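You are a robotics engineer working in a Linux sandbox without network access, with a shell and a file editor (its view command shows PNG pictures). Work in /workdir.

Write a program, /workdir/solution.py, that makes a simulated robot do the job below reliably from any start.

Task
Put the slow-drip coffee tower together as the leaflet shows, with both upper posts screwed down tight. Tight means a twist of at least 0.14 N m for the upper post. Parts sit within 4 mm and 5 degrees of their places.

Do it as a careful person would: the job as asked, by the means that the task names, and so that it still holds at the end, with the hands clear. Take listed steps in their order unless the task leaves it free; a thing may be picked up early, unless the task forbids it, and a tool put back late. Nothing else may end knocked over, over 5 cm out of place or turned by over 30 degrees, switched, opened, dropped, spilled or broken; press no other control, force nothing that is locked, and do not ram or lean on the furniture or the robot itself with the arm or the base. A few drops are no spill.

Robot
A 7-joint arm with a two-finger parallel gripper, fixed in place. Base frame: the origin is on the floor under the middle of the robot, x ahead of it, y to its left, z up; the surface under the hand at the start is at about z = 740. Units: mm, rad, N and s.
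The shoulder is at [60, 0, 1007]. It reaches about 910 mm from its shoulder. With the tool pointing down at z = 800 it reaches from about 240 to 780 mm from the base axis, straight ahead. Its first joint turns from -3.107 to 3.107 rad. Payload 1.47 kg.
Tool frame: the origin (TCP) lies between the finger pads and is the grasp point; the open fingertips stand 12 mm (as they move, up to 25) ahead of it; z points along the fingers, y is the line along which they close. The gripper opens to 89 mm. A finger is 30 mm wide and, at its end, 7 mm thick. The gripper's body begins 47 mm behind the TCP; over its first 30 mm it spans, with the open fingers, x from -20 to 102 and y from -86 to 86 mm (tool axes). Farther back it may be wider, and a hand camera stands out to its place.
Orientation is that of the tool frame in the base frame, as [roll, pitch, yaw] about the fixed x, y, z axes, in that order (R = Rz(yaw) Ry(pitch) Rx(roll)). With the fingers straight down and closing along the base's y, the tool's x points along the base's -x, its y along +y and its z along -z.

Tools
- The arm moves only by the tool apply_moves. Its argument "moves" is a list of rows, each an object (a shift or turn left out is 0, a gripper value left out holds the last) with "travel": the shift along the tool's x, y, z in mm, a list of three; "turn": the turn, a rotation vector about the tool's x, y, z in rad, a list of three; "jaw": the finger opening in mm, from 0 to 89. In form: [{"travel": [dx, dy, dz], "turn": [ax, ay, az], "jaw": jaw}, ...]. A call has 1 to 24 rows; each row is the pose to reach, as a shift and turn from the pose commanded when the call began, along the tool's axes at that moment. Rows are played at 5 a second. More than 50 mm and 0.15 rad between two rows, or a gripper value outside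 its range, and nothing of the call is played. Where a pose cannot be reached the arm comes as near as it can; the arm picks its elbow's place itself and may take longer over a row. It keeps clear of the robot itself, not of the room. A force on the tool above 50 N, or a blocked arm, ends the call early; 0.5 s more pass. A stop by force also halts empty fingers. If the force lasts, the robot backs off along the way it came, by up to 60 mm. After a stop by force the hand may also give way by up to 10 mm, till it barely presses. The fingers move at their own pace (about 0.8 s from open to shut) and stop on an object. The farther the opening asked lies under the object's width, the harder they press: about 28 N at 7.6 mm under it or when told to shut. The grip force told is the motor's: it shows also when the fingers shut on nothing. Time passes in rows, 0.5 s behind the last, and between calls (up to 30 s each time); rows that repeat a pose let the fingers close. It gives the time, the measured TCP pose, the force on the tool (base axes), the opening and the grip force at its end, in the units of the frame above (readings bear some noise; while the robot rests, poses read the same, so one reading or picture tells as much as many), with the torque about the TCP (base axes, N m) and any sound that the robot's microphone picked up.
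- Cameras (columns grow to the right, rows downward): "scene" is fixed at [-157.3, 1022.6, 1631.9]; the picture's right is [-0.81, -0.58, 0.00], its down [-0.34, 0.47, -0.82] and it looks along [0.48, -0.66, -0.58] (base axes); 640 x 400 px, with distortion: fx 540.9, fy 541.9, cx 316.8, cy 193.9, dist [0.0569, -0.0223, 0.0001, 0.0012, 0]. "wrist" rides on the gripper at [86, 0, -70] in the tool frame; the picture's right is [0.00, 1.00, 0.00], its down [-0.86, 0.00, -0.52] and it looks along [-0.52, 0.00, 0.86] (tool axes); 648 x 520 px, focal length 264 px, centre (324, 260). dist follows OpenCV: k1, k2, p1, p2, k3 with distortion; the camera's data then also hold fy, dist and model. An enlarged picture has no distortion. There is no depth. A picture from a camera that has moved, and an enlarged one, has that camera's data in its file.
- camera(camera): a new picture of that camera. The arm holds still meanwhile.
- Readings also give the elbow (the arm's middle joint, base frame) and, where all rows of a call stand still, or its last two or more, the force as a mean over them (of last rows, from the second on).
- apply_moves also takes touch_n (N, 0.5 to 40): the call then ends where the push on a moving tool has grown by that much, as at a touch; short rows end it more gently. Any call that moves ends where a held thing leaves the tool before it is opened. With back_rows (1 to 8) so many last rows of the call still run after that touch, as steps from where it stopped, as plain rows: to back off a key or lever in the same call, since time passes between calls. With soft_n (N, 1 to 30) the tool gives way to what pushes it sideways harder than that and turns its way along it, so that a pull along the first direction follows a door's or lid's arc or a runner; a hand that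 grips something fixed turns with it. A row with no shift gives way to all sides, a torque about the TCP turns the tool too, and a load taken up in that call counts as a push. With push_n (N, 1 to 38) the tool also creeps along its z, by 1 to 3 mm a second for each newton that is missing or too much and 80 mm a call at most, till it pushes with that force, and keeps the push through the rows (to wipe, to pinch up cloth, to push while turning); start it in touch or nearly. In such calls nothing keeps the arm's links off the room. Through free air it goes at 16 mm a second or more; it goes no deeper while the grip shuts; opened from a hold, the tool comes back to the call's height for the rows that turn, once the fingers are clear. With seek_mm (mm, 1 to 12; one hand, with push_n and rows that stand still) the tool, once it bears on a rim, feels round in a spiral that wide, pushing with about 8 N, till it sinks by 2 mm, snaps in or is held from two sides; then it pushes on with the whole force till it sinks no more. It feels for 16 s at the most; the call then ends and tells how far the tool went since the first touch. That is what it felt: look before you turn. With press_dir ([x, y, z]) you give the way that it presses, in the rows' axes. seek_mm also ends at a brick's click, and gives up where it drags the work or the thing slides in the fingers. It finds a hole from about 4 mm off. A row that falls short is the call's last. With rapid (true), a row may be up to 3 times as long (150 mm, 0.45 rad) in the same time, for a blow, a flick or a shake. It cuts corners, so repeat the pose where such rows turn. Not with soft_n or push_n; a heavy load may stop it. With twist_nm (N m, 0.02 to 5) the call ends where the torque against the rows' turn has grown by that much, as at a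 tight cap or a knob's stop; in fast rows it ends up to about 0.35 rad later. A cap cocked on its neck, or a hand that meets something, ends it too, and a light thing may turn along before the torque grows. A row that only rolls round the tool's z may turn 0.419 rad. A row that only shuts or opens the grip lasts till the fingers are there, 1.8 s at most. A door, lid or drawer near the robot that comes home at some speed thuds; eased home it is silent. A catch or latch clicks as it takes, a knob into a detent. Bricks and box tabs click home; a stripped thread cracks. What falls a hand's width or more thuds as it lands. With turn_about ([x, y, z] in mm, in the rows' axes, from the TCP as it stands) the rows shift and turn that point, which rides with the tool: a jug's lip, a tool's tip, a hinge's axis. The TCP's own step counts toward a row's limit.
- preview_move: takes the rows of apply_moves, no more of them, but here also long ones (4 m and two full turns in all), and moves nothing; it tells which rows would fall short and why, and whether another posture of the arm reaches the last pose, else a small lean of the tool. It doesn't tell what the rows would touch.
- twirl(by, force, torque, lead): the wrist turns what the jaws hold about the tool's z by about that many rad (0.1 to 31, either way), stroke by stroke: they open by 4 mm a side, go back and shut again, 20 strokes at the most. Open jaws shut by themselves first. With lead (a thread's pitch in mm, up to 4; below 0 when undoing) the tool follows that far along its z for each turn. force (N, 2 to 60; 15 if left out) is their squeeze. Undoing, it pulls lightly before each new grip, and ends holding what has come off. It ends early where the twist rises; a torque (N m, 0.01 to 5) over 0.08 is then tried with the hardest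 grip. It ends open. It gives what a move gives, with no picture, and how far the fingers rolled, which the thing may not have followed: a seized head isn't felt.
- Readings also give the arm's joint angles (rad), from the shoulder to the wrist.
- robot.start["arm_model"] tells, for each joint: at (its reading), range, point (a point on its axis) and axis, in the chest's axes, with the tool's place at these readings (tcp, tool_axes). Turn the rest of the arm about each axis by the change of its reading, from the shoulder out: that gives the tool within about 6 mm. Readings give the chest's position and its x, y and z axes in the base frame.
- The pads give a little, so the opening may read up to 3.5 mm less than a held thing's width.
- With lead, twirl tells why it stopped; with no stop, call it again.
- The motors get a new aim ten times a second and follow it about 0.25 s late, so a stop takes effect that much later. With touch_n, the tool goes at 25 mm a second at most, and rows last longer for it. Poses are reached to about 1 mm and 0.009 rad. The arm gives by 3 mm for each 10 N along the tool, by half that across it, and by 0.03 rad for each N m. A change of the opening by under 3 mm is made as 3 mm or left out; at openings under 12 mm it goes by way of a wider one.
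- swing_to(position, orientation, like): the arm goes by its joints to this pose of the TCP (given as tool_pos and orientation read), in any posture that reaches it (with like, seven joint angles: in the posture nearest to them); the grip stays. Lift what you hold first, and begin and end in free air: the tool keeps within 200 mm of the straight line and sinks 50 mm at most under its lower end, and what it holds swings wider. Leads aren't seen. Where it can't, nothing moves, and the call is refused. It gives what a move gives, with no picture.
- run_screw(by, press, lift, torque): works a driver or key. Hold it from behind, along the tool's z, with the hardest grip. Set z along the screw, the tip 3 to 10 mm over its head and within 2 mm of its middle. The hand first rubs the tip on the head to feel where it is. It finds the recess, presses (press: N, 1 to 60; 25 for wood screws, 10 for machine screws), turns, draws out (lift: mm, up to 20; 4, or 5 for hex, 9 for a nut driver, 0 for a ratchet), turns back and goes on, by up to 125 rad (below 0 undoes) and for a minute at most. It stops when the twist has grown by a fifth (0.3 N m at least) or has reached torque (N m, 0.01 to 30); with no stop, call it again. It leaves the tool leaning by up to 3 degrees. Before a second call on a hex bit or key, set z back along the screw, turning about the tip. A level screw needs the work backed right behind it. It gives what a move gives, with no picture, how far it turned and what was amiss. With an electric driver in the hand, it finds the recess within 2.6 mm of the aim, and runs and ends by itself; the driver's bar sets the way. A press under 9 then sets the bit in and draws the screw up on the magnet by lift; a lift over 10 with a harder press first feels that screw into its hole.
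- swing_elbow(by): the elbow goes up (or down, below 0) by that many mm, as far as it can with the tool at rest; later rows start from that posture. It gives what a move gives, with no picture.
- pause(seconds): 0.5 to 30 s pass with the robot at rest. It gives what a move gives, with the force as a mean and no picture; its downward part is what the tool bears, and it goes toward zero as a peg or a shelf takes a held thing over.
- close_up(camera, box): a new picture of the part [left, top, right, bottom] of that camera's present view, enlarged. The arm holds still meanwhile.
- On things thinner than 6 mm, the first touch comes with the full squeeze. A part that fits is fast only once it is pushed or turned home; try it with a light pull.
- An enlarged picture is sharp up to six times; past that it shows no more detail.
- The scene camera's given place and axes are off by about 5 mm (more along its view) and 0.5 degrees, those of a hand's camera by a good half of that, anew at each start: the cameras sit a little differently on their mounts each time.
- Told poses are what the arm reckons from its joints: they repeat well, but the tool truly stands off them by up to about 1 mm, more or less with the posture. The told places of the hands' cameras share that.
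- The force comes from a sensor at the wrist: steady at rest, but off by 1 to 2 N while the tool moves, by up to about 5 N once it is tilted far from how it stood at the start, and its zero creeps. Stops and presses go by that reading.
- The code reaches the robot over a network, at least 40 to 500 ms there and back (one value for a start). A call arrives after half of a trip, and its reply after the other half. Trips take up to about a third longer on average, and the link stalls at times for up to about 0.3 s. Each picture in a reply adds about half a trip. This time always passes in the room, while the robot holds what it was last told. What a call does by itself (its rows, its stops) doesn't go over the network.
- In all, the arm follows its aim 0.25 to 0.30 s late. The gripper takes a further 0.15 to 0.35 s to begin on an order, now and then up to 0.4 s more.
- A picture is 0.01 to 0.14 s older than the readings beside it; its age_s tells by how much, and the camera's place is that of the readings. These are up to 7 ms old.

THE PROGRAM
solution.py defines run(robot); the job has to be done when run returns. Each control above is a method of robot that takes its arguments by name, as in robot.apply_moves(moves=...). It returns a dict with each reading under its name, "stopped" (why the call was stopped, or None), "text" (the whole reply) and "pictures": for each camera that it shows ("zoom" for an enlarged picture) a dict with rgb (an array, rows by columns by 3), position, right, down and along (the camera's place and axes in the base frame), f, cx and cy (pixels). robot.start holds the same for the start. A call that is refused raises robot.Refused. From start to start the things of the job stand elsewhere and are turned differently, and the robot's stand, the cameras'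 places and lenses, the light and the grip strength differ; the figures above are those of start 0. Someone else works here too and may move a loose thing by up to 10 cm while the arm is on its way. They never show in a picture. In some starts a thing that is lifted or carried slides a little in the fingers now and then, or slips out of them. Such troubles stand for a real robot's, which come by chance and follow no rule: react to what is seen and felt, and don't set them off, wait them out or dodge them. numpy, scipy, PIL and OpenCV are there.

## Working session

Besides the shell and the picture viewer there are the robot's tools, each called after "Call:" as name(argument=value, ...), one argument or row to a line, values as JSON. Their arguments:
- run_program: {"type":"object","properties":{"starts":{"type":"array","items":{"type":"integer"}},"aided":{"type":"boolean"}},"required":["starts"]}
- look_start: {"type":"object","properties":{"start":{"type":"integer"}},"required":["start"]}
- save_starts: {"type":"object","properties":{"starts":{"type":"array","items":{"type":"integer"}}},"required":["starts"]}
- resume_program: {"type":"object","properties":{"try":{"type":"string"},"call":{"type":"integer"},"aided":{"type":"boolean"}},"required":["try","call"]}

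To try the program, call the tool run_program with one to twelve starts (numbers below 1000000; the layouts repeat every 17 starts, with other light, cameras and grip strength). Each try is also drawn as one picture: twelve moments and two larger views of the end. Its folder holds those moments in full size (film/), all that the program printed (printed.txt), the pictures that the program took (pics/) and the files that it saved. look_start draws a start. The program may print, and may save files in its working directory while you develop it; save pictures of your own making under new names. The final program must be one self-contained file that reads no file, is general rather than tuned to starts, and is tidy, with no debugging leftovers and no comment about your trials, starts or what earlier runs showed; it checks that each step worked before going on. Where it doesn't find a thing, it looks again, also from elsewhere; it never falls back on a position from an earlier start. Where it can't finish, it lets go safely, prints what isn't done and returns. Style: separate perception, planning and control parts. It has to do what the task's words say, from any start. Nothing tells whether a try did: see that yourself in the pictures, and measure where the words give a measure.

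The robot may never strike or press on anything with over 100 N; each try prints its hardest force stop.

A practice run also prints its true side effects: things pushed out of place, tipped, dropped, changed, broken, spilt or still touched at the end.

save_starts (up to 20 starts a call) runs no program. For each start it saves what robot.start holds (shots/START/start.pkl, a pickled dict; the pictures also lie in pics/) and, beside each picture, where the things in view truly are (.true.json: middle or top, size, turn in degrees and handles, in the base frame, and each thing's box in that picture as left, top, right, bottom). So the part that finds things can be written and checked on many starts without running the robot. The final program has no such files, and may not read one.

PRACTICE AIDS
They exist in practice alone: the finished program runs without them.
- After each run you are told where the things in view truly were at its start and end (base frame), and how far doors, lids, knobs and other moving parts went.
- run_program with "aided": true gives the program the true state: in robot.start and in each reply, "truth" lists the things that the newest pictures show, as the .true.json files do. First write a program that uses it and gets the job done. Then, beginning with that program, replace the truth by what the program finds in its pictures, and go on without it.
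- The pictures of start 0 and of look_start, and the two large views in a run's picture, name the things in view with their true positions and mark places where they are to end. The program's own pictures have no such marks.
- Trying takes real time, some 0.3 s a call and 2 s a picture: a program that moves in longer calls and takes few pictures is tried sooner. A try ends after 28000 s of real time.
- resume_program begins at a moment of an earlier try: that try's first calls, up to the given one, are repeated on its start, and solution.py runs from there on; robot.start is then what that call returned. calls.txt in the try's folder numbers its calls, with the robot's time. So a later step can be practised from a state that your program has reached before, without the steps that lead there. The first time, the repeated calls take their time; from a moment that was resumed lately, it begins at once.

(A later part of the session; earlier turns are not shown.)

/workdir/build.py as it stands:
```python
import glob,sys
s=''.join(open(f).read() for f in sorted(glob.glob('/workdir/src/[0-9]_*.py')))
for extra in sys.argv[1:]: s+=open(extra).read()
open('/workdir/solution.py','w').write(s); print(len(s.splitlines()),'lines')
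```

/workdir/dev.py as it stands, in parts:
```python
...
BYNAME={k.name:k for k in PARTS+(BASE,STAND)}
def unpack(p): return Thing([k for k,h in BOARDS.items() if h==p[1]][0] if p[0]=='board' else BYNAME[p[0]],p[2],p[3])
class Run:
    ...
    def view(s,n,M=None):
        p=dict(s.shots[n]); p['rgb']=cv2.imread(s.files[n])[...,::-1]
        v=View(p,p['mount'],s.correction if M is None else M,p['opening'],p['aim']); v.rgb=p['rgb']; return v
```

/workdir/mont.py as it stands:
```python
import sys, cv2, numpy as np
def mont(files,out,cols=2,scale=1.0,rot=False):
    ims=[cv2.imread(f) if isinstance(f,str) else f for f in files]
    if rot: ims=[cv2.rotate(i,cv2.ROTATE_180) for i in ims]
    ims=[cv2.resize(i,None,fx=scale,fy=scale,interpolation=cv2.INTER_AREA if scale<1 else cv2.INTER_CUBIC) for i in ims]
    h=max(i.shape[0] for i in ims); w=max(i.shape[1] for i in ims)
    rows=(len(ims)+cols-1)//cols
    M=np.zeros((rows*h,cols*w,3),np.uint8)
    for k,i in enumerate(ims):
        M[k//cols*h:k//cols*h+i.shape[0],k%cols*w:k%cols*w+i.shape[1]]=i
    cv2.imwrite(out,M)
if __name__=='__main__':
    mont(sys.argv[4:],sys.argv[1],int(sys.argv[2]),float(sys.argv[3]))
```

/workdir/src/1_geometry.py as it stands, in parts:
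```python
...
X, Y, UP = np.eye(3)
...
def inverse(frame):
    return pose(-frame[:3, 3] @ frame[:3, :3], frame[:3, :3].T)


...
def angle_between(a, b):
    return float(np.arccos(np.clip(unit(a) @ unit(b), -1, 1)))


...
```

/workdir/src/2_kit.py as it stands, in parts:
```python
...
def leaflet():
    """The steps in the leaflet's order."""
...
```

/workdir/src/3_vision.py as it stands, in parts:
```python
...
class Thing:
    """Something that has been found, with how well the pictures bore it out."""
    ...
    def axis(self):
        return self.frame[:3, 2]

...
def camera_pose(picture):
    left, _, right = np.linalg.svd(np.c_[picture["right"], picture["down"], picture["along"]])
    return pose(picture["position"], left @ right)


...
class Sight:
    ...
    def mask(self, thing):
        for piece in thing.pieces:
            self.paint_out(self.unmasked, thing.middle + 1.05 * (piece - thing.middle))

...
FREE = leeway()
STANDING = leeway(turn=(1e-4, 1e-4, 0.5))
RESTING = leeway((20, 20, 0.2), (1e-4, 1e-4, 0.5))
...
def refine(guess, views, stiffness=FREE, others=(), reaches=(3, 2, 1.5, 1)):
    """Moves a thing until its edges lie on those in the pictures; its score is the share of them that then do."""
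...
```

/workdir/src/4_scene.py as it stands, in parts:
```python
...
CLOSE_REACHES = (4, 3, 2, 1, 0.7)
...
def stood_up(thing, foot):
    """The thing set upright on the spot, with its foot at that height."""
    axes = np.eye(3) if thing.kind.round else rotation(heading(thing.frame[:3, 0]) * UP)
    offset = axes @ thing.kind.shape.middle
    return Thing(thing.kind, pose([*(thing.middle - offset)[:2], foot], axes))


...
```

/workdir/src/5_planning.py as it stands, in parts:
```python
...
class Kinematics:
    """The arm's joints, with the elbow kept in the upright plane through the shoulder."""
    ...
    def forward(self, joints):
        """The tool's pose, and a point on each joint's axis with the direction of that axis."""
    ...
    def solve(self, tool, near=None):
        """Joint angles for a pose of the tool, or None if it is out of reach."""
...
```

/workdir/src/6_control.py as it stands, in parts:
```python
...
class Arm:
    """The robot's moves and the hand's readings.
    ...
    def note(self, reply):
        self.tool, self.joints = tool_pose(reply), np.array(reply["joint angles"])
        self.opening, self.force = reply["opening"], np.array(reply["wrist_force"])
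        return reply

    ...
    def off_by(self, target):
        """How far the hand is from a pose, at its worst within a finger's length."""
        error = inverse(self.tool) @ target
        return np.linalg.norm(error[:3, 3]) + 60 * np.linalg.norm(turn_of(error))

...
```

```bash
cd /workdir; grep -l "left the tool" runs/*/log.txt; ls runs | tr '\n' ' '; echo; cat > t21.py <<'E'
from dev import *
for d in ('015_start0','015_start8','015_start6'):
    r=Run(d); q=np.array([s['q'] for s in r.shots])
    print(d,len(q)); 
    for j in range(7): print('  j',j+1,np.percentile(q[:,j],[0,5,25,50,75,95,100]))
E
python3 t21.py; grep -n "fell short\|short" runs/015_start6/log.txt | cut -c1-420 | head -8
```

```text
runs/015_start7/log.txt
002_start0 003_start0 004_start0 005_start0 006_start0 007_start0 007_start1 007_start7 008_start10 008_start11 008_start12 008_start13 008_start14 008_start2 008_start3 008_start4 008_start5 008_start6 008_start8 008_start9 009_start15 009_start16 010_start0 010_start6 011_start0 012_start0 013_start0 013_start1 013_start2 013_start3 013_start4 013_start5 013_start6 013_start7 014_start0 015_start0 015_start6 015_start7 015_start8 
015_start0 208
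  j 1 [-0.9  -0.55 -0.1   0.1   0.32  0.82  3.03]
  j 2 [-1.14 -0.72 -0.3  -0.02  0.26  0.52  0.98]
  j 3 [-2.77 -0.61 -0.17  0.05  0.14  0.4   1.08]
  j 4 [1.03 1.36 1.85 2.08 2.38 2.71 2.85]
  j 5 [-2.15 -1.55 -0.07 -0.01  0.03  0.23  0.5 ]
  j 6 [-1.05  0.6   0.84  1.07  1.26  1.78  2.18]
  j 7 [-2.36 -0.8  -0.17 -0.04  0.11  0.58  2.66]
015_start8 226
  j 1 [-0.41  0.23  0.53  0.74  0.92  1.29  1.7 ]
  j 2 [-0.86 -0.67  0.07  0.29  0.51  0.85  1.16]
  j 3 [-0.66 -0.39 -0.14  0.07  0.24  0.5   0.67]
  j 4 [0.61 0.85 1.42 1.76 2.08 2.73 2.83]
  j 5 [-0.79 -0.32 -0.11 -0.02  0.06  0.29  0.8 ]
  j 6 [-0.02  0.52  0.81  1.1   1.37  1.57  1.73]
  j 7 [-2.09 -0.55 -0.14  0.03  0.15  1.22  2.6 ]
015_start6 142
  j 1 [-0.42  0.31  0.58  0.75  0.98  1.41  3.06]
  j 2 [-0.72 -0.59  0.27  0.44  0.62  0.79  1.16]
  j 3 [-1.96 -0.34 -0.08  0.19  0.33  0.51  0.77]
  j 4 [0.71 0.95 1.34 1.62 2.07 2.59 2.74]
  j 5 [-0.82 -0.28 -0.15 -0.06  0.07  0.47  1.29]
  j 6 [-0.39  0.11  0.77  1.06  1.26  1.52  1.65]
  j 7 [-2.14 -0.94 -0.21  0.    0.14  0.59  2.38]
187:[1168 141 c478]   NOTE: None ["out of reach, approached as far as the arm can: row 14 (row 14: the arm would meet the robot's body; short by 5.0 mm and 0.017 rad)"] [0.9, 1.2, 2.0] [319.3, 494.5, 1096.0] 19.5
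188:[1168 141 c478] TROUBLE a move fell short (None) [ 319.3  494.5 1096. ] 19.5
192:[1192 141 c487]   NOTE: None ['out of reach, approached as far as the arm can: row 24 (row 24: joint 5, 7 at its end (1 is at the shoulder); short by 21.0 mm and 0.087 rad)'] [0.7, -0.5, 1.2] [62.1, 414.2, 1181.2] 31.5
202:[1248 146 c512]   NOTE: None ["out of reach, approached as far as the arm can: row 14 (row 14: the arm would meet the robot's body; short by 18.0 mm and 0.035 rad)"] [1.0, 1.1, 1.7] [306.6, 505.9, 1092.8] 18.8
203:[1248 146 c512] TROUBLE a move fell short (None) [ 306.6  505.9 1092.8] 18.8
206:[1250 146 c514]   NOTE: None ["out of reach, approached as far as the arm can: row 8 (row 8: the arm would meet the robot's body; short by 11.0 mm and 0.017 rad)"] [1.2, -0.2, 1.5] [149.1, 637.6, 1021.2] 18.8
212:[1268 147 c520]   NOTE: None ['out of reach, approached as far as the arm can: row 6 (row 6: joint 6, 7 at its end (1 is at the shoulder); short by 22.0 mm and 0.035 rad)', 'stops so far: 1'] [0.6, -0.5, 0.7] [144.5, 503.2, 1119.5] 31.5
213:[1268 147 c520] TROUBLE a move fell short (None) [ 144.5  503.2 1119.5] 31.5
```

```bash
cd /workdir; ls runs/015_start6 runs/015_start6/film | head -50; python3 - <<'E'
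from dev import *
r=Run('015_start6')
K=Kinematics(r.start)
for i,s in enumerate(r.shots[-22:]):
    tool=camera_pose(s)@inverse(s['mount']); p=K.solve(tool)
    print(len(r.shots)-22+i,s['q'],None if p is None else p)
print(r.start['arm_model']['range'])
E
sed -n 180,189p runs/015_start6/log.txt | cut -c1-200
```

```text
runs/015_start6:
before0.pkl
before2.pkl
before4.pkl
calls.txt
end.pkl
film
film.png
log.txt
pics
printed.txt
solution.py
survey.pkl
trouble2.pkl
trouble4.pkl
trouble6.pkl
trouble7.pkl

runs/015_start6/film:
00_0s.png
01_45s.png
02_74s.png
03_125s.png
04_188s.png
05_265s.png
06_329s.png
07_504s.png
08_682s.png
09_952s.png
10_1114s.png
11_1268s.png
120 [ 0.73  0.29  0.38  1.49 -0.11  1.38  0.14] [1.05 0.27 0.   1.49 0.   1.38 0.07]
121 [ 0.48  0.36  0.27  1.49 -0.1   1.3  -0.22] [ 0.69  0.35  0.    1.49  0.    1.3  -0.28]
122 [ 0.48  0.36  0.27  1.49 -0.1   1.3  -0.22] [ 0.69  0.35  0.    1.49  0.    1.3  -0.28]
123 [ 0.59  0.32  0.32  1.62 -0.1   1.24 -0.04] [ 0.87  0.3   0.    1.62  0.    1.23 -0.11]
124 [ 0.6   0.32  0.33  1.59 -0.11  1.27 -0.04] [ 0.87  0.3   0.    1.6  -0.01  1.26 -0.1 ]
125 [ 0.91 -0.02  0.66  2.51  0.02  0.65  0.72] [ 1.56 -0.01  0.    2.51  0.    0.64  0.73]
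126 [ 0.87  0.27  0.56  2.22 -0.22  0.71  0.75] [1.42 0.23 0.   2.23 0.   0.69 0.59]
127 [ 0.62  0.38  0.46  1.23 -0.16  1.56  0.08] [ 0.95  0.35  0.    1.24  0.    1.55 -0.02]
128 [ 0.43  0.43  0.38  1.41 -0.15  1.33 -0.17] [ 0.71  0.4   0.    1.42  0.    1.32 -0.26]
129 [ 0.43  0.43  0.38  1.41 -0.15  1.33 -0.17] [ 0.71  0.4   0.    1.42  0.    1.32 -0.26]
130 [ 0.66  0.75  0.36  0.95 -0.24  1.52 -0.02] [ 0.85  0.72  0.    0.96 -0.    1.5  -0.13]
131 [ 0.67  0.75  0.36  0.94 -0.24  1.52 -0.03] [ 0.85  0.73  0.    0.95 -0.    1.5  -0.13]
132 [ 0.96  0.77  0.57  1.92  0.18 -0.16 -0.81] [ 1.53  0.67  0.    1.72  1.6   0.18 -1.88]
133 [ 1.17  0.68  0.48  2.15  0.15 -0.38 -0.6 ] [ 1.47  0.65  0.    2.1  -0.58 -0.41  0.22]
134 [ 3.06  0.52 -1.96  2.27  1.29  0.2  -0.96] [ 0.99 -0.21  0.    2.35 -0.8   0.01  0.69]
135 [ 1.36  0.54 -0.1   1.31  0.26  1.31 -0.14] [ 1.29  0.54  0.    1.31  0.2   1.3  -0.11]
136 [ 1.41 -0.12  0.08  2.54  0.8   0.11 -0.6 ] [ 1.48 -0.12  0.    2.54  0.78  0.1  -0.59]
137 [ 1.06 -0.17  0.77  2.59 -0.23  0.04  0.16] [ 1.76 -0.12  0.    2.54 -0.78  0.1   0.59]
138 [ 1.57  0.62  0.59  1.28 -0.53  1.39  0.27] [ 1.96  0.54  0.    1.3  -0.2   1.31  0.1 ]
139 [ 0.95  0.78  0.69  1.85  0.87 -0.16 -1.42] [ 1.51  0.66  0.    1.74  1.66  0.21 -1.88]
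140 [ 1.23  0.67  0.34  2.15 -0.17 -0.39 -0.2 ] [ 1.45  0.66  0.    2.09 -0.63 -0.43  0.33]
141 [ 3.06  0.5  -1.92  2.26  1.29  0.19 -0.95] [ 1.02 -0.19  0.    2.33 -0.85  0.02  0.75]
[[-3.05433, 3.05433], [-2.02458, 2.05949], [-3.05433, 3.05433], [-0.05236, 3.15905], [-3.05433, 3.05433], [-1.65806, 3.10669], [-3.05433, 3.05433]]
[1126 137 c459]     hand 130 d [ 0.05 -0.1   0.04] [-0. -0.  0.] score 0.69
[1132 137 c461]     lower from [ 0.04 -0.54 22.78] to [ 0.14 -0.34 -1.42] calls 1 24.5
[1136 137 c464]     seated True d [ 0.75  0.82 -0.01] [ 0. -0. -0.] score 0.59
[1136 137 c464] STEP finial -108.0
[1136 140 c464]   take finial [ 23.8 663.9 750.1] tilt 3.9 score 0.58 costs 3.8 2.0 1.9 foot [-18.78   0.    29.27] ax [ 0.71  0.   -0.71]
[1156 141 c473]     measure finial [132, 133] d [ 0.02 -0.51  0.61] [-0.1  3.9  0. ] score 0.68
[1162 141 c476]     taken 19.5
[1168 141 c478]   NOTE: None ["out of reach, approached as far as the arm can: row 14 (row 14: the arm would meet the robot's body; short by 5.0 mm and 0.017 rad)"] [0.9, 1.2, 2.0] [319.3, 494.5, 1096
[1168 141 c478] TROUBLE a move fell short (None) [ 319.3  494.5 1096. ] 19.5
[1168 141 c478]   set down [ 23.84 663.4  738.18] [ 0. -0.  1.]
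```

```bash
cd /workdir; cat > exp1.py <<'E'

def run(robot):
    np.set_printoptions(precision=2, suppress=True, linewidth=170)
    K=Kinematics(robot.start); arm=Arm(robot); t=[0]
    def sw(q):
        tool=K.forward(q)[0]; q0=arm.joints
        try:
            r=arm.note(robot.swing_to(position=tool[:3,3].tolist(),orientation=Rotation.from_matrix(tool[:3,:3]).as_euler("xyz").tolist(),like=q.tolist()))
            print(f"dt {r['time_s']-t[0]:.1f} dq {np.abs(q-q0).max():.2f} off {arm.off_by(tool):.1f} z {tool[2,3]:.0f}",arm.joints-q,r['stopped']); t[0]=r['time_s']
        except robot.Refused as e: print('refused',str(e)[:150])
    a=np.array([3.0,0.52,-1.96,2.27,1.29,0.2,-0.96]); b=np.array([0.99,-0.21,0,2.35,-0.8,0.01,0.69]); c=np.array([0.2,0.0,0,1.7,0,1.3,0.5]); d=np.array([0.4,-0.2,0,1.9,1.5,0.1,-1.5])
    def steps(q,step):
        q0=arm.joints.copy(); print('to',q)
        for p in np.linspace(q0,q,1+int(np.ceil(np.abs(q-q0).max()/step)))[1:]: sw(p)
    steps(c,9); steps(b,0.6); steps(a,0.6); steps(b,9); steps(d,0.6); steps(c,0.6); steps(c+0.1,9); steps(c,9); steps(b,9)
E
python3 build.py exp1.py
```

```text
1836 lines
```

Call:
run_program(
  starts=[0],
)

```text
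start 0: the program ran to its end; ended at 37 s after 20 calls; force stops 0; side effects: none; picture: runs/016_start0/film.png
truly, at the start (base frame, mm): tower base middle [522.0, 74.0, 793.0], turned -152.0 degrees; drip server middle [369.0, 248.0, 772.0], turned 34.0 degrees; server funnel middle [365.0, 435.0, 759.0], turned -154.0 degrees; grounds cylinder middle [537.0, 350.0, 786.0], turned -90.0 degrees; drip spreader middle [518.0, 515.0, 753.0], turned -4.0 degrees; drip valve middle [444.0, 293.0, 767.0], turned 88.0 degrees; water globe middle [537.0, 265.0, 790.0], turned -90.0 degrees; globe lid middle [467.0, 350.0, 764.0], turned -90.0 degrees; post finial middle [416.0, 524.0, 752.0], turned 2.0 degrees; tower shelf middle [610.0, 350.0, 762.0], turned -90.0 degrees; drip server middle [370.0, -129.0, 772.0], turned 178.0 degrees; server funnel middle [396.0, -221.0, 759.0], turned 73.0 degrees; grounds cylinder middle [497.0, -412.0, 774.0], turned -32.0 degrees; drip spreader middle [414.0, -403.0, 753.0], turned -67.0 degrees; drip valve middle [428.0, -83.0, 757.0], turned -33.0 degrees; water globe middle [499.0, -94.0, 766.0], turned 63.0 degrees
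truly, at the end (base frame, mm): tower base middle [522.0, 74.0, 793.0], turned -152.0 degrees; drip server middle [369.0, 248.0, 772.0], turned 34.0 degrees; server funnel middle [365.0, 435.0, 759.0], turned -154.0 degrees; grounds cylinder middle [537.0, 350.0, 786.0], turned -90.0 degrees; drip spreader middle [518.0, 515.0, 753.0], turned -4.0 degrees; drip valve middle [444.0, 293.0, 767.0], turned 88.0 degrees; water globe middle [537.0, 265.0, 790.0], turned -90.0 degrees; globe lid middle [467.0, 350.0, 764.0], turned -90.0 degrees; post finial middle [416.0, 524.0, 752.0], turned 2.0 degrees; tower shelf middle [610.0, 350.0, 762.0], turned -90.0 degrees; drip server middle [370.0, -129.0, 772.0], turned 178.0 degrees; server funnel middle [396.0, -221.0, 759.0], turned 73.0 degrees; drip spreader middle [414.0, -403.0, 753.0], turned -67.0 degrees; drip valve middle [428.0, -83.0, 757.0], turned -33.0 degrees; water globe middle [499.0, -94.0, 766.0], turned 63.0 degrees; globe lid middle [467.0, -250.0, 764.0], turned -90.0 degrees
to [0.2 0.  0.  1.7 0.  1.3 0.5]
dt 4.1 dq 2.97 off 1.4 z 1099 [ 0.16  0.01 -0.17 -0.01  0.    0.01 -0.  ] None
to [ 0.99 -0.21  0.    2.35 -0.8   0.01  0.69]
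dt 1.3 dq 0.43 off 0.9 z 1095 [-0.09 -0.    0.09  0.    0.01 -0.   -0.  ] None
dt 2.0 dq 0.43 off 1.5 z 1101 [-0.01  0.    0.01  0.   -0.01 -0.    0.01] None
dt 1.3 dq 0.43 off 1.1 z 1095 [-0.04 -0.    0.04  0.01  0.01 -0.01 -0.01] None
to [ 3.    0.52 -1.96  2.27  1.29  0.2  -0.96]
dt 2.1 dq 0.52 off 0.5 z 1005 [-0.22  0.    0.22  0.    0.03  0.   -0.03] None
dt 1.6 dq 0.73 off 0.6 z 942 [-0.   -0.    0.    0.    0.01  0.   -0.01] None
dt 1.4 dq 0.51 off 0.9 z 973 [-0.   -0.01  0.    0.   -0.02 -0.01  0.01] None
dt 1.5 dq 0.54 off 0.3 z 1100 [-0.  0.  0. -0.  0.  0. -0.] None
to [ 0.99 -0.21  0.    2.35 -0.8   0.01  0.69]
dt 4.2 dq 2.09 off 0.5 z 1095 [-0.06 -0.    0.06  0.01  0.03 -0.01 -0.02] None
to [ 0.4 -0.2  0.   1.9  1.5  0.1 -1.5]
dt 1.4 dq 0.57 off 1.1 z 1171 [ 0.01 -0.   -0.01  0.    0.01 -0.   -0.02] None
dt 1.4 dq 0.56 off 1.3 z 1229 [ 0.02  0.   -0.02  0.    0.   -0.   -0.01] None
dt 1.5 dq 0.57 off 0.8 z 1272 [ 0.03 -0.   -0.03  0.   -0.02 -0.01  0.01] None
dt 1.4 dq 0.58 off 0.8 z 1308 [ 0.01 -0.   -0.01  0.   -0.02  0.    0.02] None
to [0.2 0.  0.  1.7 0.  1.3 0.5]
dt 1.4 dq 0.50 off 1.0 z 1292 [-0.01 -0.    0.01  0.    0.02 -0.   -0.02] None
dt 1.3 dq 0.51 off 0.5 z 1231 [-0.03 -0.    0.03  0.    0.    0.   -0.  ] None
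dt 1.5 dq 0.50 off 0.6 z 1155 [-0.03 -0.    0.03  0.   -0.    0.    0.  ] None
dt 1.3 dq 0.49 off 1.3 z 1099 [-0.02 -0.    0.02  0.    0.   -0.   -0.  ] None
to [0.3 0.1 0.1 1.8 0.1 1.4 0.6]
dt 1.7 dq 0.12 off 1.2 z 1002 [-0.02  0.    0.02 -0.   -0.   -0.   -0.  ] None
to [0.2 0.  0.  1.7 0.  1.3 0.5]
dt 1.7 dq 0.12 off 2.6 z 1099 [-0.02  0.    0.03  0.   -0.   -0.01  0.01] None
to [ 0.99 -0.21  0.    2.35 -0.8   0.01  0.69]
dt 2.4 dq 1.28 off 3.8 z 1095 [-0.07  0.01  0.07  0.    0.04 -0.01 -0.03] None
```

```bash
cd /workdir; grep -h "left " runs/015_start0/log.txt runs/015_start8/log.txt | cut -d']' -f2- | cut -c5-120 | awk 'NR<=44'; grep -h "seated" runs/015_start[068]/log.txt | cut -d']' -f2- | cut -c5-70 | awk '{print}' | head -0
```

```text
 left False lid 45.0 there 0.62 d [ 0.   -0.82 -1.86] [-0. -0.  0.] score 0.73
 left False lid -45.0 there 0.69 d [ 0.31 -0.36 -1.27] [-0. -0.  0.] score 0.71
 left False globe 45.0 there 0.52 d [-0.77 -0.22 -1.13] [-0. -0. -0.] score 0.49
 left False globe -45.0 there 0.50 d [-0.57  0.31 -0.47] [-0. -0.  0.] score 0.49
 left False finial 108.0 there 0.43 d [ 0.52 -0.48 -1.4 ] [-3.5  0.4 -0. ] score 0.59
 left True finial -108.0 there 0.36 d [ 0.61  0.21 -3.82] [-0. -0.  0.] score 0.50
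 left True spreader -45.0 there 0.35 d [1.4  0.33 0.46] [ 5.2 -0.6 -0.1] score 0.64
 left False lid 45.0 there 0.77 d [-0.51 -0.75 -1.05] [-0. -0.  0.] score 0.79
 left False lid -45.0 there 0.75 d [-0.21 -0.29 -0.5 ] [-0. -0.  0.] score 0.75
 left False globe 45.0 there 0.48 d [-1.41 -0.46 -0.57] [-0. -0.  0.] score 0.51
 left False globe -45.0 there 0.49 d [-0.76 -0.55 -0.77] [-0. -0. -0.] score 0.53
 left False finial 108.0 there 0.61 d [ 0.03 -0.64 -0.88] [-0. -0. -0.] score 0.58
 left False finial -108.0 there 0.51 d [ 0.27  0.23 -0.67] [-0. -0.  0.] score 0.55
 left False shelf 0 there 0.67 d [-0.45 -0.17 -0.65] [-0.  -0.  -0.2] score 0.79
 left False spreader 45.0 there 0.34 d [0.73 0.56 0.9 ] [ 3.   0.2 -0. ] score 0.57
 left False spreader -45.0 there 0.38 d [1.19 0.15 0.71] [ 3.3 -1.8 -0. ] score 0.61
 left False cylinder 45.0 there 0.49 d [-0.01  0.19  1.14] [ 0. -0.  0.] score 0.52
 left False cylinder -45.0 there 0.50 d [ 0.2 -0.3  0.6] [-0.  0.  0.] score 0.51
 left False shelf 0 there 0.79 d [-0.05 -0.07  0.06] [-0. -0.  0.] score 0.80
 left False lid 45.0 there 0.62 d [-0.54 -0.1  -1.25] [-0. -0. -0.] score 0.66
 left False lid -45.0 there 0.63 d [-0.14  0.75 -1.35] [-0. -0. -0.] score 0.66
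 left False globe 45.0 there 0.54 d [ 0.51 -0.52 -0.58] [-0. -0. -0.] score 0.50
 left False globe -45.0 there 0.51 d [-0.14  0.87 -0.9 ] [-0. -0. -0.] score 0.50
 left False finial 108.0 there 0.44 d [-0.24  0.77 -2.28] [ 1.   2.9 -0. ] score 0.59
 left True finial -108.0 there 0.38 d [ 0.62  0.05 -3.93] [-0. -0. -0.] score 0.59
 left True spreader -45.0 there 0.41 d [1.35 0.41 1.37] [ 1.8  6.4 -0. ] score 0.53
 left False lid 45.0 there 0.59 d [-0.52 -0.17 -1.69] [-0. -0. -0.] score 0.67
 left False lid -45.0 there 0.62 d [-0.12  0.72 -1.84] [-0. -0. -0.] score 0.67
 left False globe 45.0 there 0.51 d [-0.21 -0.24 -0.34] [-0. -0. -0.] score 0.51
 left False globe -45.0 there 0.50 d [ 0.47 -0.62 -1.54] [-0. -0. -0.] score 0.47
 left False finial 108.0 there 0.40 d [-0.35  0.56 -2.1 ] [-0. -0. -0.] score 0.53
 left True finial -108.0 there 0.32 d [-0.73 -0.83 -3.01] [-0. -0. -0.] score 0.57
 left True spreader -45.0 there 0.39 d [1.47 0.37 0.89] [2.6 7.4 0. ] score 0.56
 left False lid 45.0 there 0.43 d [-0.63 -0.35 -1.56] [-0. -0. -0.] score 0.69
 left False lid -45.0 there 0.61 d [-0.13  0.6  -1.61] [-0. -0. -0.] score 0.67
 left False globe 45.0 there 0.55 d [-0.5  -0.08 -0.46] [-0. -0. -0.] score 0.53
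 left False globe -45.0 there 0.53 d [ 0.43 -0.1  -0.44] [-2.9 -1.4  0. ] score 0.53
 left False finial 108.0 there 0.46 d [-0.38  0.85 -2.33] [-1.7 -3.  -0. ] score 0.56
 left True finial -108.0 there 0.31 d [-0.33  0.08 -3.27] [-0. -0.  0.] score 0.52
 left True spreader 45.0 there 0.23 d [0.97 1.04 1.27] [-1.4 -4.1  0. ] score 0.57
```

```bash
cd /workdir; cp -r src src_015; cat ed.py; cat t13.py; cat > t22.py <<'E'
from dev import *
import collections
rows=collections.defaultdict(list)
for d in ('015_start0','015_start8','015_start6','015_start7'):
    r=Run(d); H=r.table.height
    for what,ns,p,others in r.fits:
        if what!='measure' or not ns: continue
        t=unpack(p); others=[unpack(o) for o in others]; vs=[r.view(n) for n in ns]
        for v,n in zip(vs,ns):
            h=r.shots[n]['hold']
            if h: v.mask(Thing(BYNAME[h[0]],v.tool@h[1]))
        f=refine(t,vs,FREE if t.kind.round else STANDING,others,CLOSE_REACHES)
        fl=np.array(list(t.kind.rests)+[s.height for s in leaflet() if s.kind is t.kind])+H
        if f.axis[2]<0.97: continue
        z=fl[np.abs(fl-f.frame[2,3]).argmin()]
        g=refine(stood_up(f,z),vs,RESTING,others,(2,1,0.7))
        rows[t.kind.name].append((f.score,g.score-f.score,f.frame[2,3]-z,np.degrees(angle_between(f.axis,UP))))
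for k,v in rows.items():
    v=np.array(v); print(k,len(v),'score',v[:,0].min().round(2),v[:,0].mean().round(2),'dscore min/mean',v[:,1].min().round(2),v[:,1].mean().round(2),'dz',v[:,2].min().round(1),v[:,2].mean().round(1),v[:,2].max().round(1),'tilt max',v[:,3].max().round(1))
E
python3 t22.py
```

```text
def sub(path, old, new):
    p='/workdir/'+path; s=open(p).read(); assert s.count(old)==1, (path, s.count(old), old[:70]); open(p,'w').write(s.replace(old,new))
def span(path, start, end, new):
    p='/workdir/'+path; s=open(p).read(); assert s.count(start)==1, (path, s.count(start), start); i=s.index(start); j=s.index(end,i) if end else len(s); open(p,'w').write(s[:i]+new+s[j:])
from dev import *
def check(name,verbose):
    r=Run(name,'before0'); kin=Kinematics(r.start); pl=Planner(kin); t0=time.time()
    j=Workplace(); j.table,j.base,j.boards,j.loose=r.table,r.base,r.boards,r.loose
    f=f'tmp/rev_{name}.pkl'
    if os.path.exists(f) and '-r' not in sys.argv:
        b,bo,lo=pickle.load(open(f,'rb')); j.base=unpack(b); j.boards=[unpack(p) for p in bo]; j.loose=[unpack(p) for p in lo]
    else:
        j.review([r.view(n) for n in r.views]); pack=lambda t:(t.kind.name,BOARDS.get(t.kind,0),t.frame,t.score); pickle.dump((pack(j.base),[pack(t) for t in j.boards],[pack(t) for t in j.loose]),open(f,'wb'))
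    out=[f'{name} review {time.time()-t0:.0f}s missing {[k.name for k in PARTS if j.missing(k)]} low '+' '.join(f'{t.kind.name}:{t.score:.2f}' for t in j.loose if t.score<0.5)]
    def sf(op): return lambda tool: Sight(tool@MOUNT,264,np.array([324,260.]),np.array([648,520]),tool,op)
    for step in j.steps:
        t0=time.time(); seat=j.seat(step); tr=None
        parts=sorted((p for p in j.loose if p.kind is step.kind),key=lambda p:(len(j.burdens(p)),np.linalg.norm(p.middle-seat[:3,3])))
        if not parts: j.placed[step]=Thing(step.kind,seat); continue
        for _ in range(4):
            parts=sorted((p for p in j.loose if p.kind is step.kind),key=lambda p:np.linalg.norm(p.middle-seat[:3,3]))
            for part in parts:
                tr=not j.burdens(part) and pl.transfer(part,seat,j.terrain(part)) or None
                if tr: break
            if tr: break
            gaps = {other: min(other.distance(p.probes).min() for p in parts) for other in j.loose}
            for mover in sorted((other for other in gaps if gaps[other] < 80 and not j.burdens(other)), key=gaps.get):
                mv=pl.removal(mover,j.berths(mover),j.terrain(mover))
                if mv: out.append(f'  for {step.kind.name} move {mover.kind.name} {mover.middle} to {mv.seat[:3,3]} {mv.seat[:3,2]} c {mv.hold.cost:.1f} {mv.pick.cost:.1f} {mv.place.cost:.1f} ax {mv.hold.frame[:3,2]}'); mover.frame=mv.seat; break
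            else: break
        t1=time.time()
        if tr is None: out.append(f'  NO PLAN {step.kind.name} {part.middle} tilt {np.degrees(angle_between(part.axis,UP)):.0f}')
        else:
            h=tr.hold; T=tr.pick.tool; empty=hand_points(round(tr.pick.opening)); full=np.vstack([hand_points(round(h.width)),h.points])
            L1=pl.lookouts(shifted(T,h.depth*UP),empty,None,part,sf(tr.pick.opening),j.terrain(),j.near(part),backed_off(T,h.depth+12))
            P=tr.place.tool; b=j.landmark(step); H=shifted(P,(step.kind.entry+7)*UP)
            L2=pl.lookouts(H,full,h,b,sf(h.width),j.terrain(part),j.near(b))
            ok=[len(L1)==2,len(L2)==2]
            if all(ok): ok+=[bool(pl.route(L1[0],L1[1],empty,j.terrain())),bool(pl.route(shifted(T,22*UP),L2[0],full,j.terrain(part))),bool(pl.route(L2[0],L2[1],full,j.terrain(part))),bool(pl.route(L2[1],H,full,j.terrain(part)))]
            if verbose or not all(ok) or (tr.cost>7.5) or t1-t0>12: out.append(f'  {step.kind.name:9} c {h.cost:.1f} {tr.pick.cost:.1f} {tr.place.cost:.1f} tilt {np.degrees(angle_between(part.axis,UP)):.0f} foot {h.frame[:3,3].round()} ax {h.frame[:3,2].round(1)} pz {T[2,2]:.1f} {P[2,2]:.1f} {"" if all(ok) else np.int8(ok)} {t1-t0:.0f}s')
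        j.loose.remove(part); j.placed[step]=Thing(step.kind,seat)
        if step.kind is POST:
            T=pl.over_post(seat); post=j.placed[step]; L=[] if T is None else pl.lookouts(T,hand_points(36),None,post,sf(36),j.terrain(),j.near(post))
            if len(L)<2 or T[2,2]>-0.9999 or not pl.route(L[0],T,hand_points(36),j.terrain()): out.append(f'  twirl lean {None if T is None else np.degrees(np.arccos(-T[2,2])).round()} looks {len(L)} route {bool(L and pl.route(L[0],T,hand_points(36),j.terrain()))}')
    return '\n'.join(out)
def safe(n):
    try: return check(n,'-v' in sys.argv)
    except Exception:
        import traceback; return n+traceback.format_exc()[-400:]
if __name__=='__main__':
    import multiprocessing as mp
    with mp.Pool(2) as p:
        for o in p.imap(safe,[n for n in sys.argv[1:] if n[0]!='-']): print(o,flush=True)
server 14 score 0.59 0.69 dscore min/mean -0.04 -0.0 dz -0.9 -0.4 0.2 tilt max 0.4
base 21 score 0.41 0.53 dscore min/mean -0.1 -0.02 dz -0.1 0.4 1.2 tilt max 0.0
funnel 8 score 0.87 0.9 dscore min/mean -0.4 -0.08 dz 0.1 0.7 2.5 tilt max 4.5
shelf 22 score 0.65 0.8 dscore min/mean -0.18 -0.06 dz -0.4 0.5 1.3 tilt max 0.0
post 25 score 0.68 0.75 dscore min/mean -0.05 -0.02 dz -1.0 -0.3 0.7 tilt max 1.5
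cylinder 13 score 0.68 0.74 dscore min/mean -0.05 -0.02 dz -0.5 0.2 0.7 tilt max 0.8
spreader 7 score 0.78 0.82 dscore min/mean -0.05 -0.03 dz -0.1 0.4 0.8 tilt max 0.4
stand 3 score 0.67 0.71 dscore min/mean -0.03 -0.01 dz -0.8 -0.1 0.4 tilt max 0.0
valve 10 score 0.6 0.64 dscore min/mean -0.08 -0.03 dz -0.2 0.4 1.1 tilt max 3.0
finial 13 score 0.47 0.79 dscore min/mean -0.15 -0.03 dz -1.6 0.1 1.2 tilt max 2.1
globe 7 score 0.77 0.78 dscore min/mean -0.14 -0.06 dz 0.4 0.8 1.2 tilt max 1.1
lid 4 score 0.8 0.83 dscore min/mean -0.07 -0.05 dz 0.6 0.7 0.8 tilt max 0.3
```

```bash
cd /workdir; grep -n -B7 -A3 "not screwed" runs/015_start6/log.txt | cut -c1-260; grep -h "measure post" runs/015_start[0678]/log.txt | cut -d']' -f2- | cut -c12-100 | head -30
```

```text
99-[603 103 c250]   NOTE: stopped in row 13: the force on the tool changed by as much as was asked; the commanded pose now lies on the row's line, as far along as the tool got ["stopped in row 13: the force on the tool changed by as much as was asked; the comm
100-[604 103 c251]   NOTE: stopped in row 2: the force on the tool changed by as much as was asked; the commanded pose now lies on the row's line, as far along as the tool got ["stopped in row 2: the force on the tool changed by as much as was asked; the comma
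101-[604 103 c251]     lower from [-0.78 -0.29 19.09] to [-1.08 -0.59  2.39] calls 2 19.5
102-[609 103 c254]     seated True d [-0.75 -0.64  0.  ] [ 0. -0. -0.] score 0.66
103-[682 104 c258]   NOTE: None ['fingers rolled: 17.436', 'strokes: 7'] [0.0, 0.1, 0.2] [534.1, 532.4, 902.6] 30.0
104-[730 104 c259]   NOTE: the twist at the wrist rose to the torque asked for ['fingers rolled: 7.592', 'strokes: 5'] [0.2, 0.2, 0.1] [533.0, 529.3, 902.4] 29.2
105-[741 104 c267]     measure post [75, 76] d [-1.55 -1.54 -2.18] [ 0. -0.  0.] score 0.75
106:[741 104 c267] TROUBLE a post is not screwed down [501.7 490.1 922.4] 36.5
107-[764 106 c277] review 2 views 77-80 base [453.34 456.61 738.53] mount [ 1.03 -1.28 -7.24] missing []
108-[764 106 c277]     new globe [394.9 520.2 764.5] tilt 83.0 score 0.53
109-[764 106 c277]     gone globe [395.8 519.9 764.7] tilt 85.4 score 0.53
e post [59, 60] d [-0.36  0.61 -0.08] [ 0.  0. -0.] score 0.73
e post [66, 67] d [-0.76  0.4  -2.7 ] [ 0.  0. -0.] score 0.78
e post [68, 69] d [-0.43 -0.13 -0.09] [-0.  0. -0.] score 0.70
e post [75, 76] d [-0.05 -0.09 -1.82] [-0. -0.  0.] score 0.76
e post [128, 129] d [ 0.63 -0.19  1.89] [-0.  0.  0.] score 0.76
e post [135, 136] d [-0.49  0.76  0.49] [ 0.  0. -0.] score 0.79
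e post [145, 146] d [ 0.16 -0.05 -0.04] [-0.  0.  0.] score 0.79
e post [198, 199] d [-0.31 -0.01 -0.9 ] [ 0. -0. -0.] score 0.80
e post [59, 60] d [ 0.35 -0.27 -1.2 ] [-0. -0.  0.] score 0.74
e post [66, 67] d [-0.43  0.18 -1.88] [-0.  0. -0.] score 0.79
e post [68, 69] d [ 0.24 -0.64  1.  ] [-0.2 -0.3  0. ] score 0.65
e post [75, 76] d [-1.55 -1.54 -2.18] [ 0. -0.  0.] score 0.75
e post [81, 82] d [ 0.23  0.11 -1.71] [-0.  0. -0.] score 0.72
e post [65, 66] d [ 0.14  0.11 -0.13] [-0.  0. -0.] score 0.73
e post [72, 73] d [ 0.26  0.5  -1.97] [-0.  0.  0.] score 0.76
e post [74, 75] d [ 0.01 -0.35 -0.74] [-0. -0.  0.] score 0.72
e post [81, 82] d [-0.04  0.03 -2.07] [ 0. -0. -0.] score 0.77
e post [68, 69] d [-0.19  0.17 -0.2 ] [-0.  0. -0.] score 0.72
e post [75, 76] d [-0.13 -0.16 -2.37] [ 0.  0. -0.] score 0.78
e post [77, 78] d [ 0.26 -0.48  0.41] [-0.2 -0.1  0. ] score 0.75
e post [84, 85] d [-0.1   0.4  -2.42] [-0. -0. -0.] score 0.81
e post [143, 144] d [-0.41 -0.25  1.92] [ 0.  0. -0.] score 0.66
e post [150, 151] d [-0.03 -0.6   1.98] [0. 0. 0.] score 0.78
e post [197, 198] d [ 0.31  0.28 -0.92] [-0.  0.  0.] score 0.73
e post [216, 217] d [0.19 0.36 0.66] [-0.  0.  0.] score 0.73
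```

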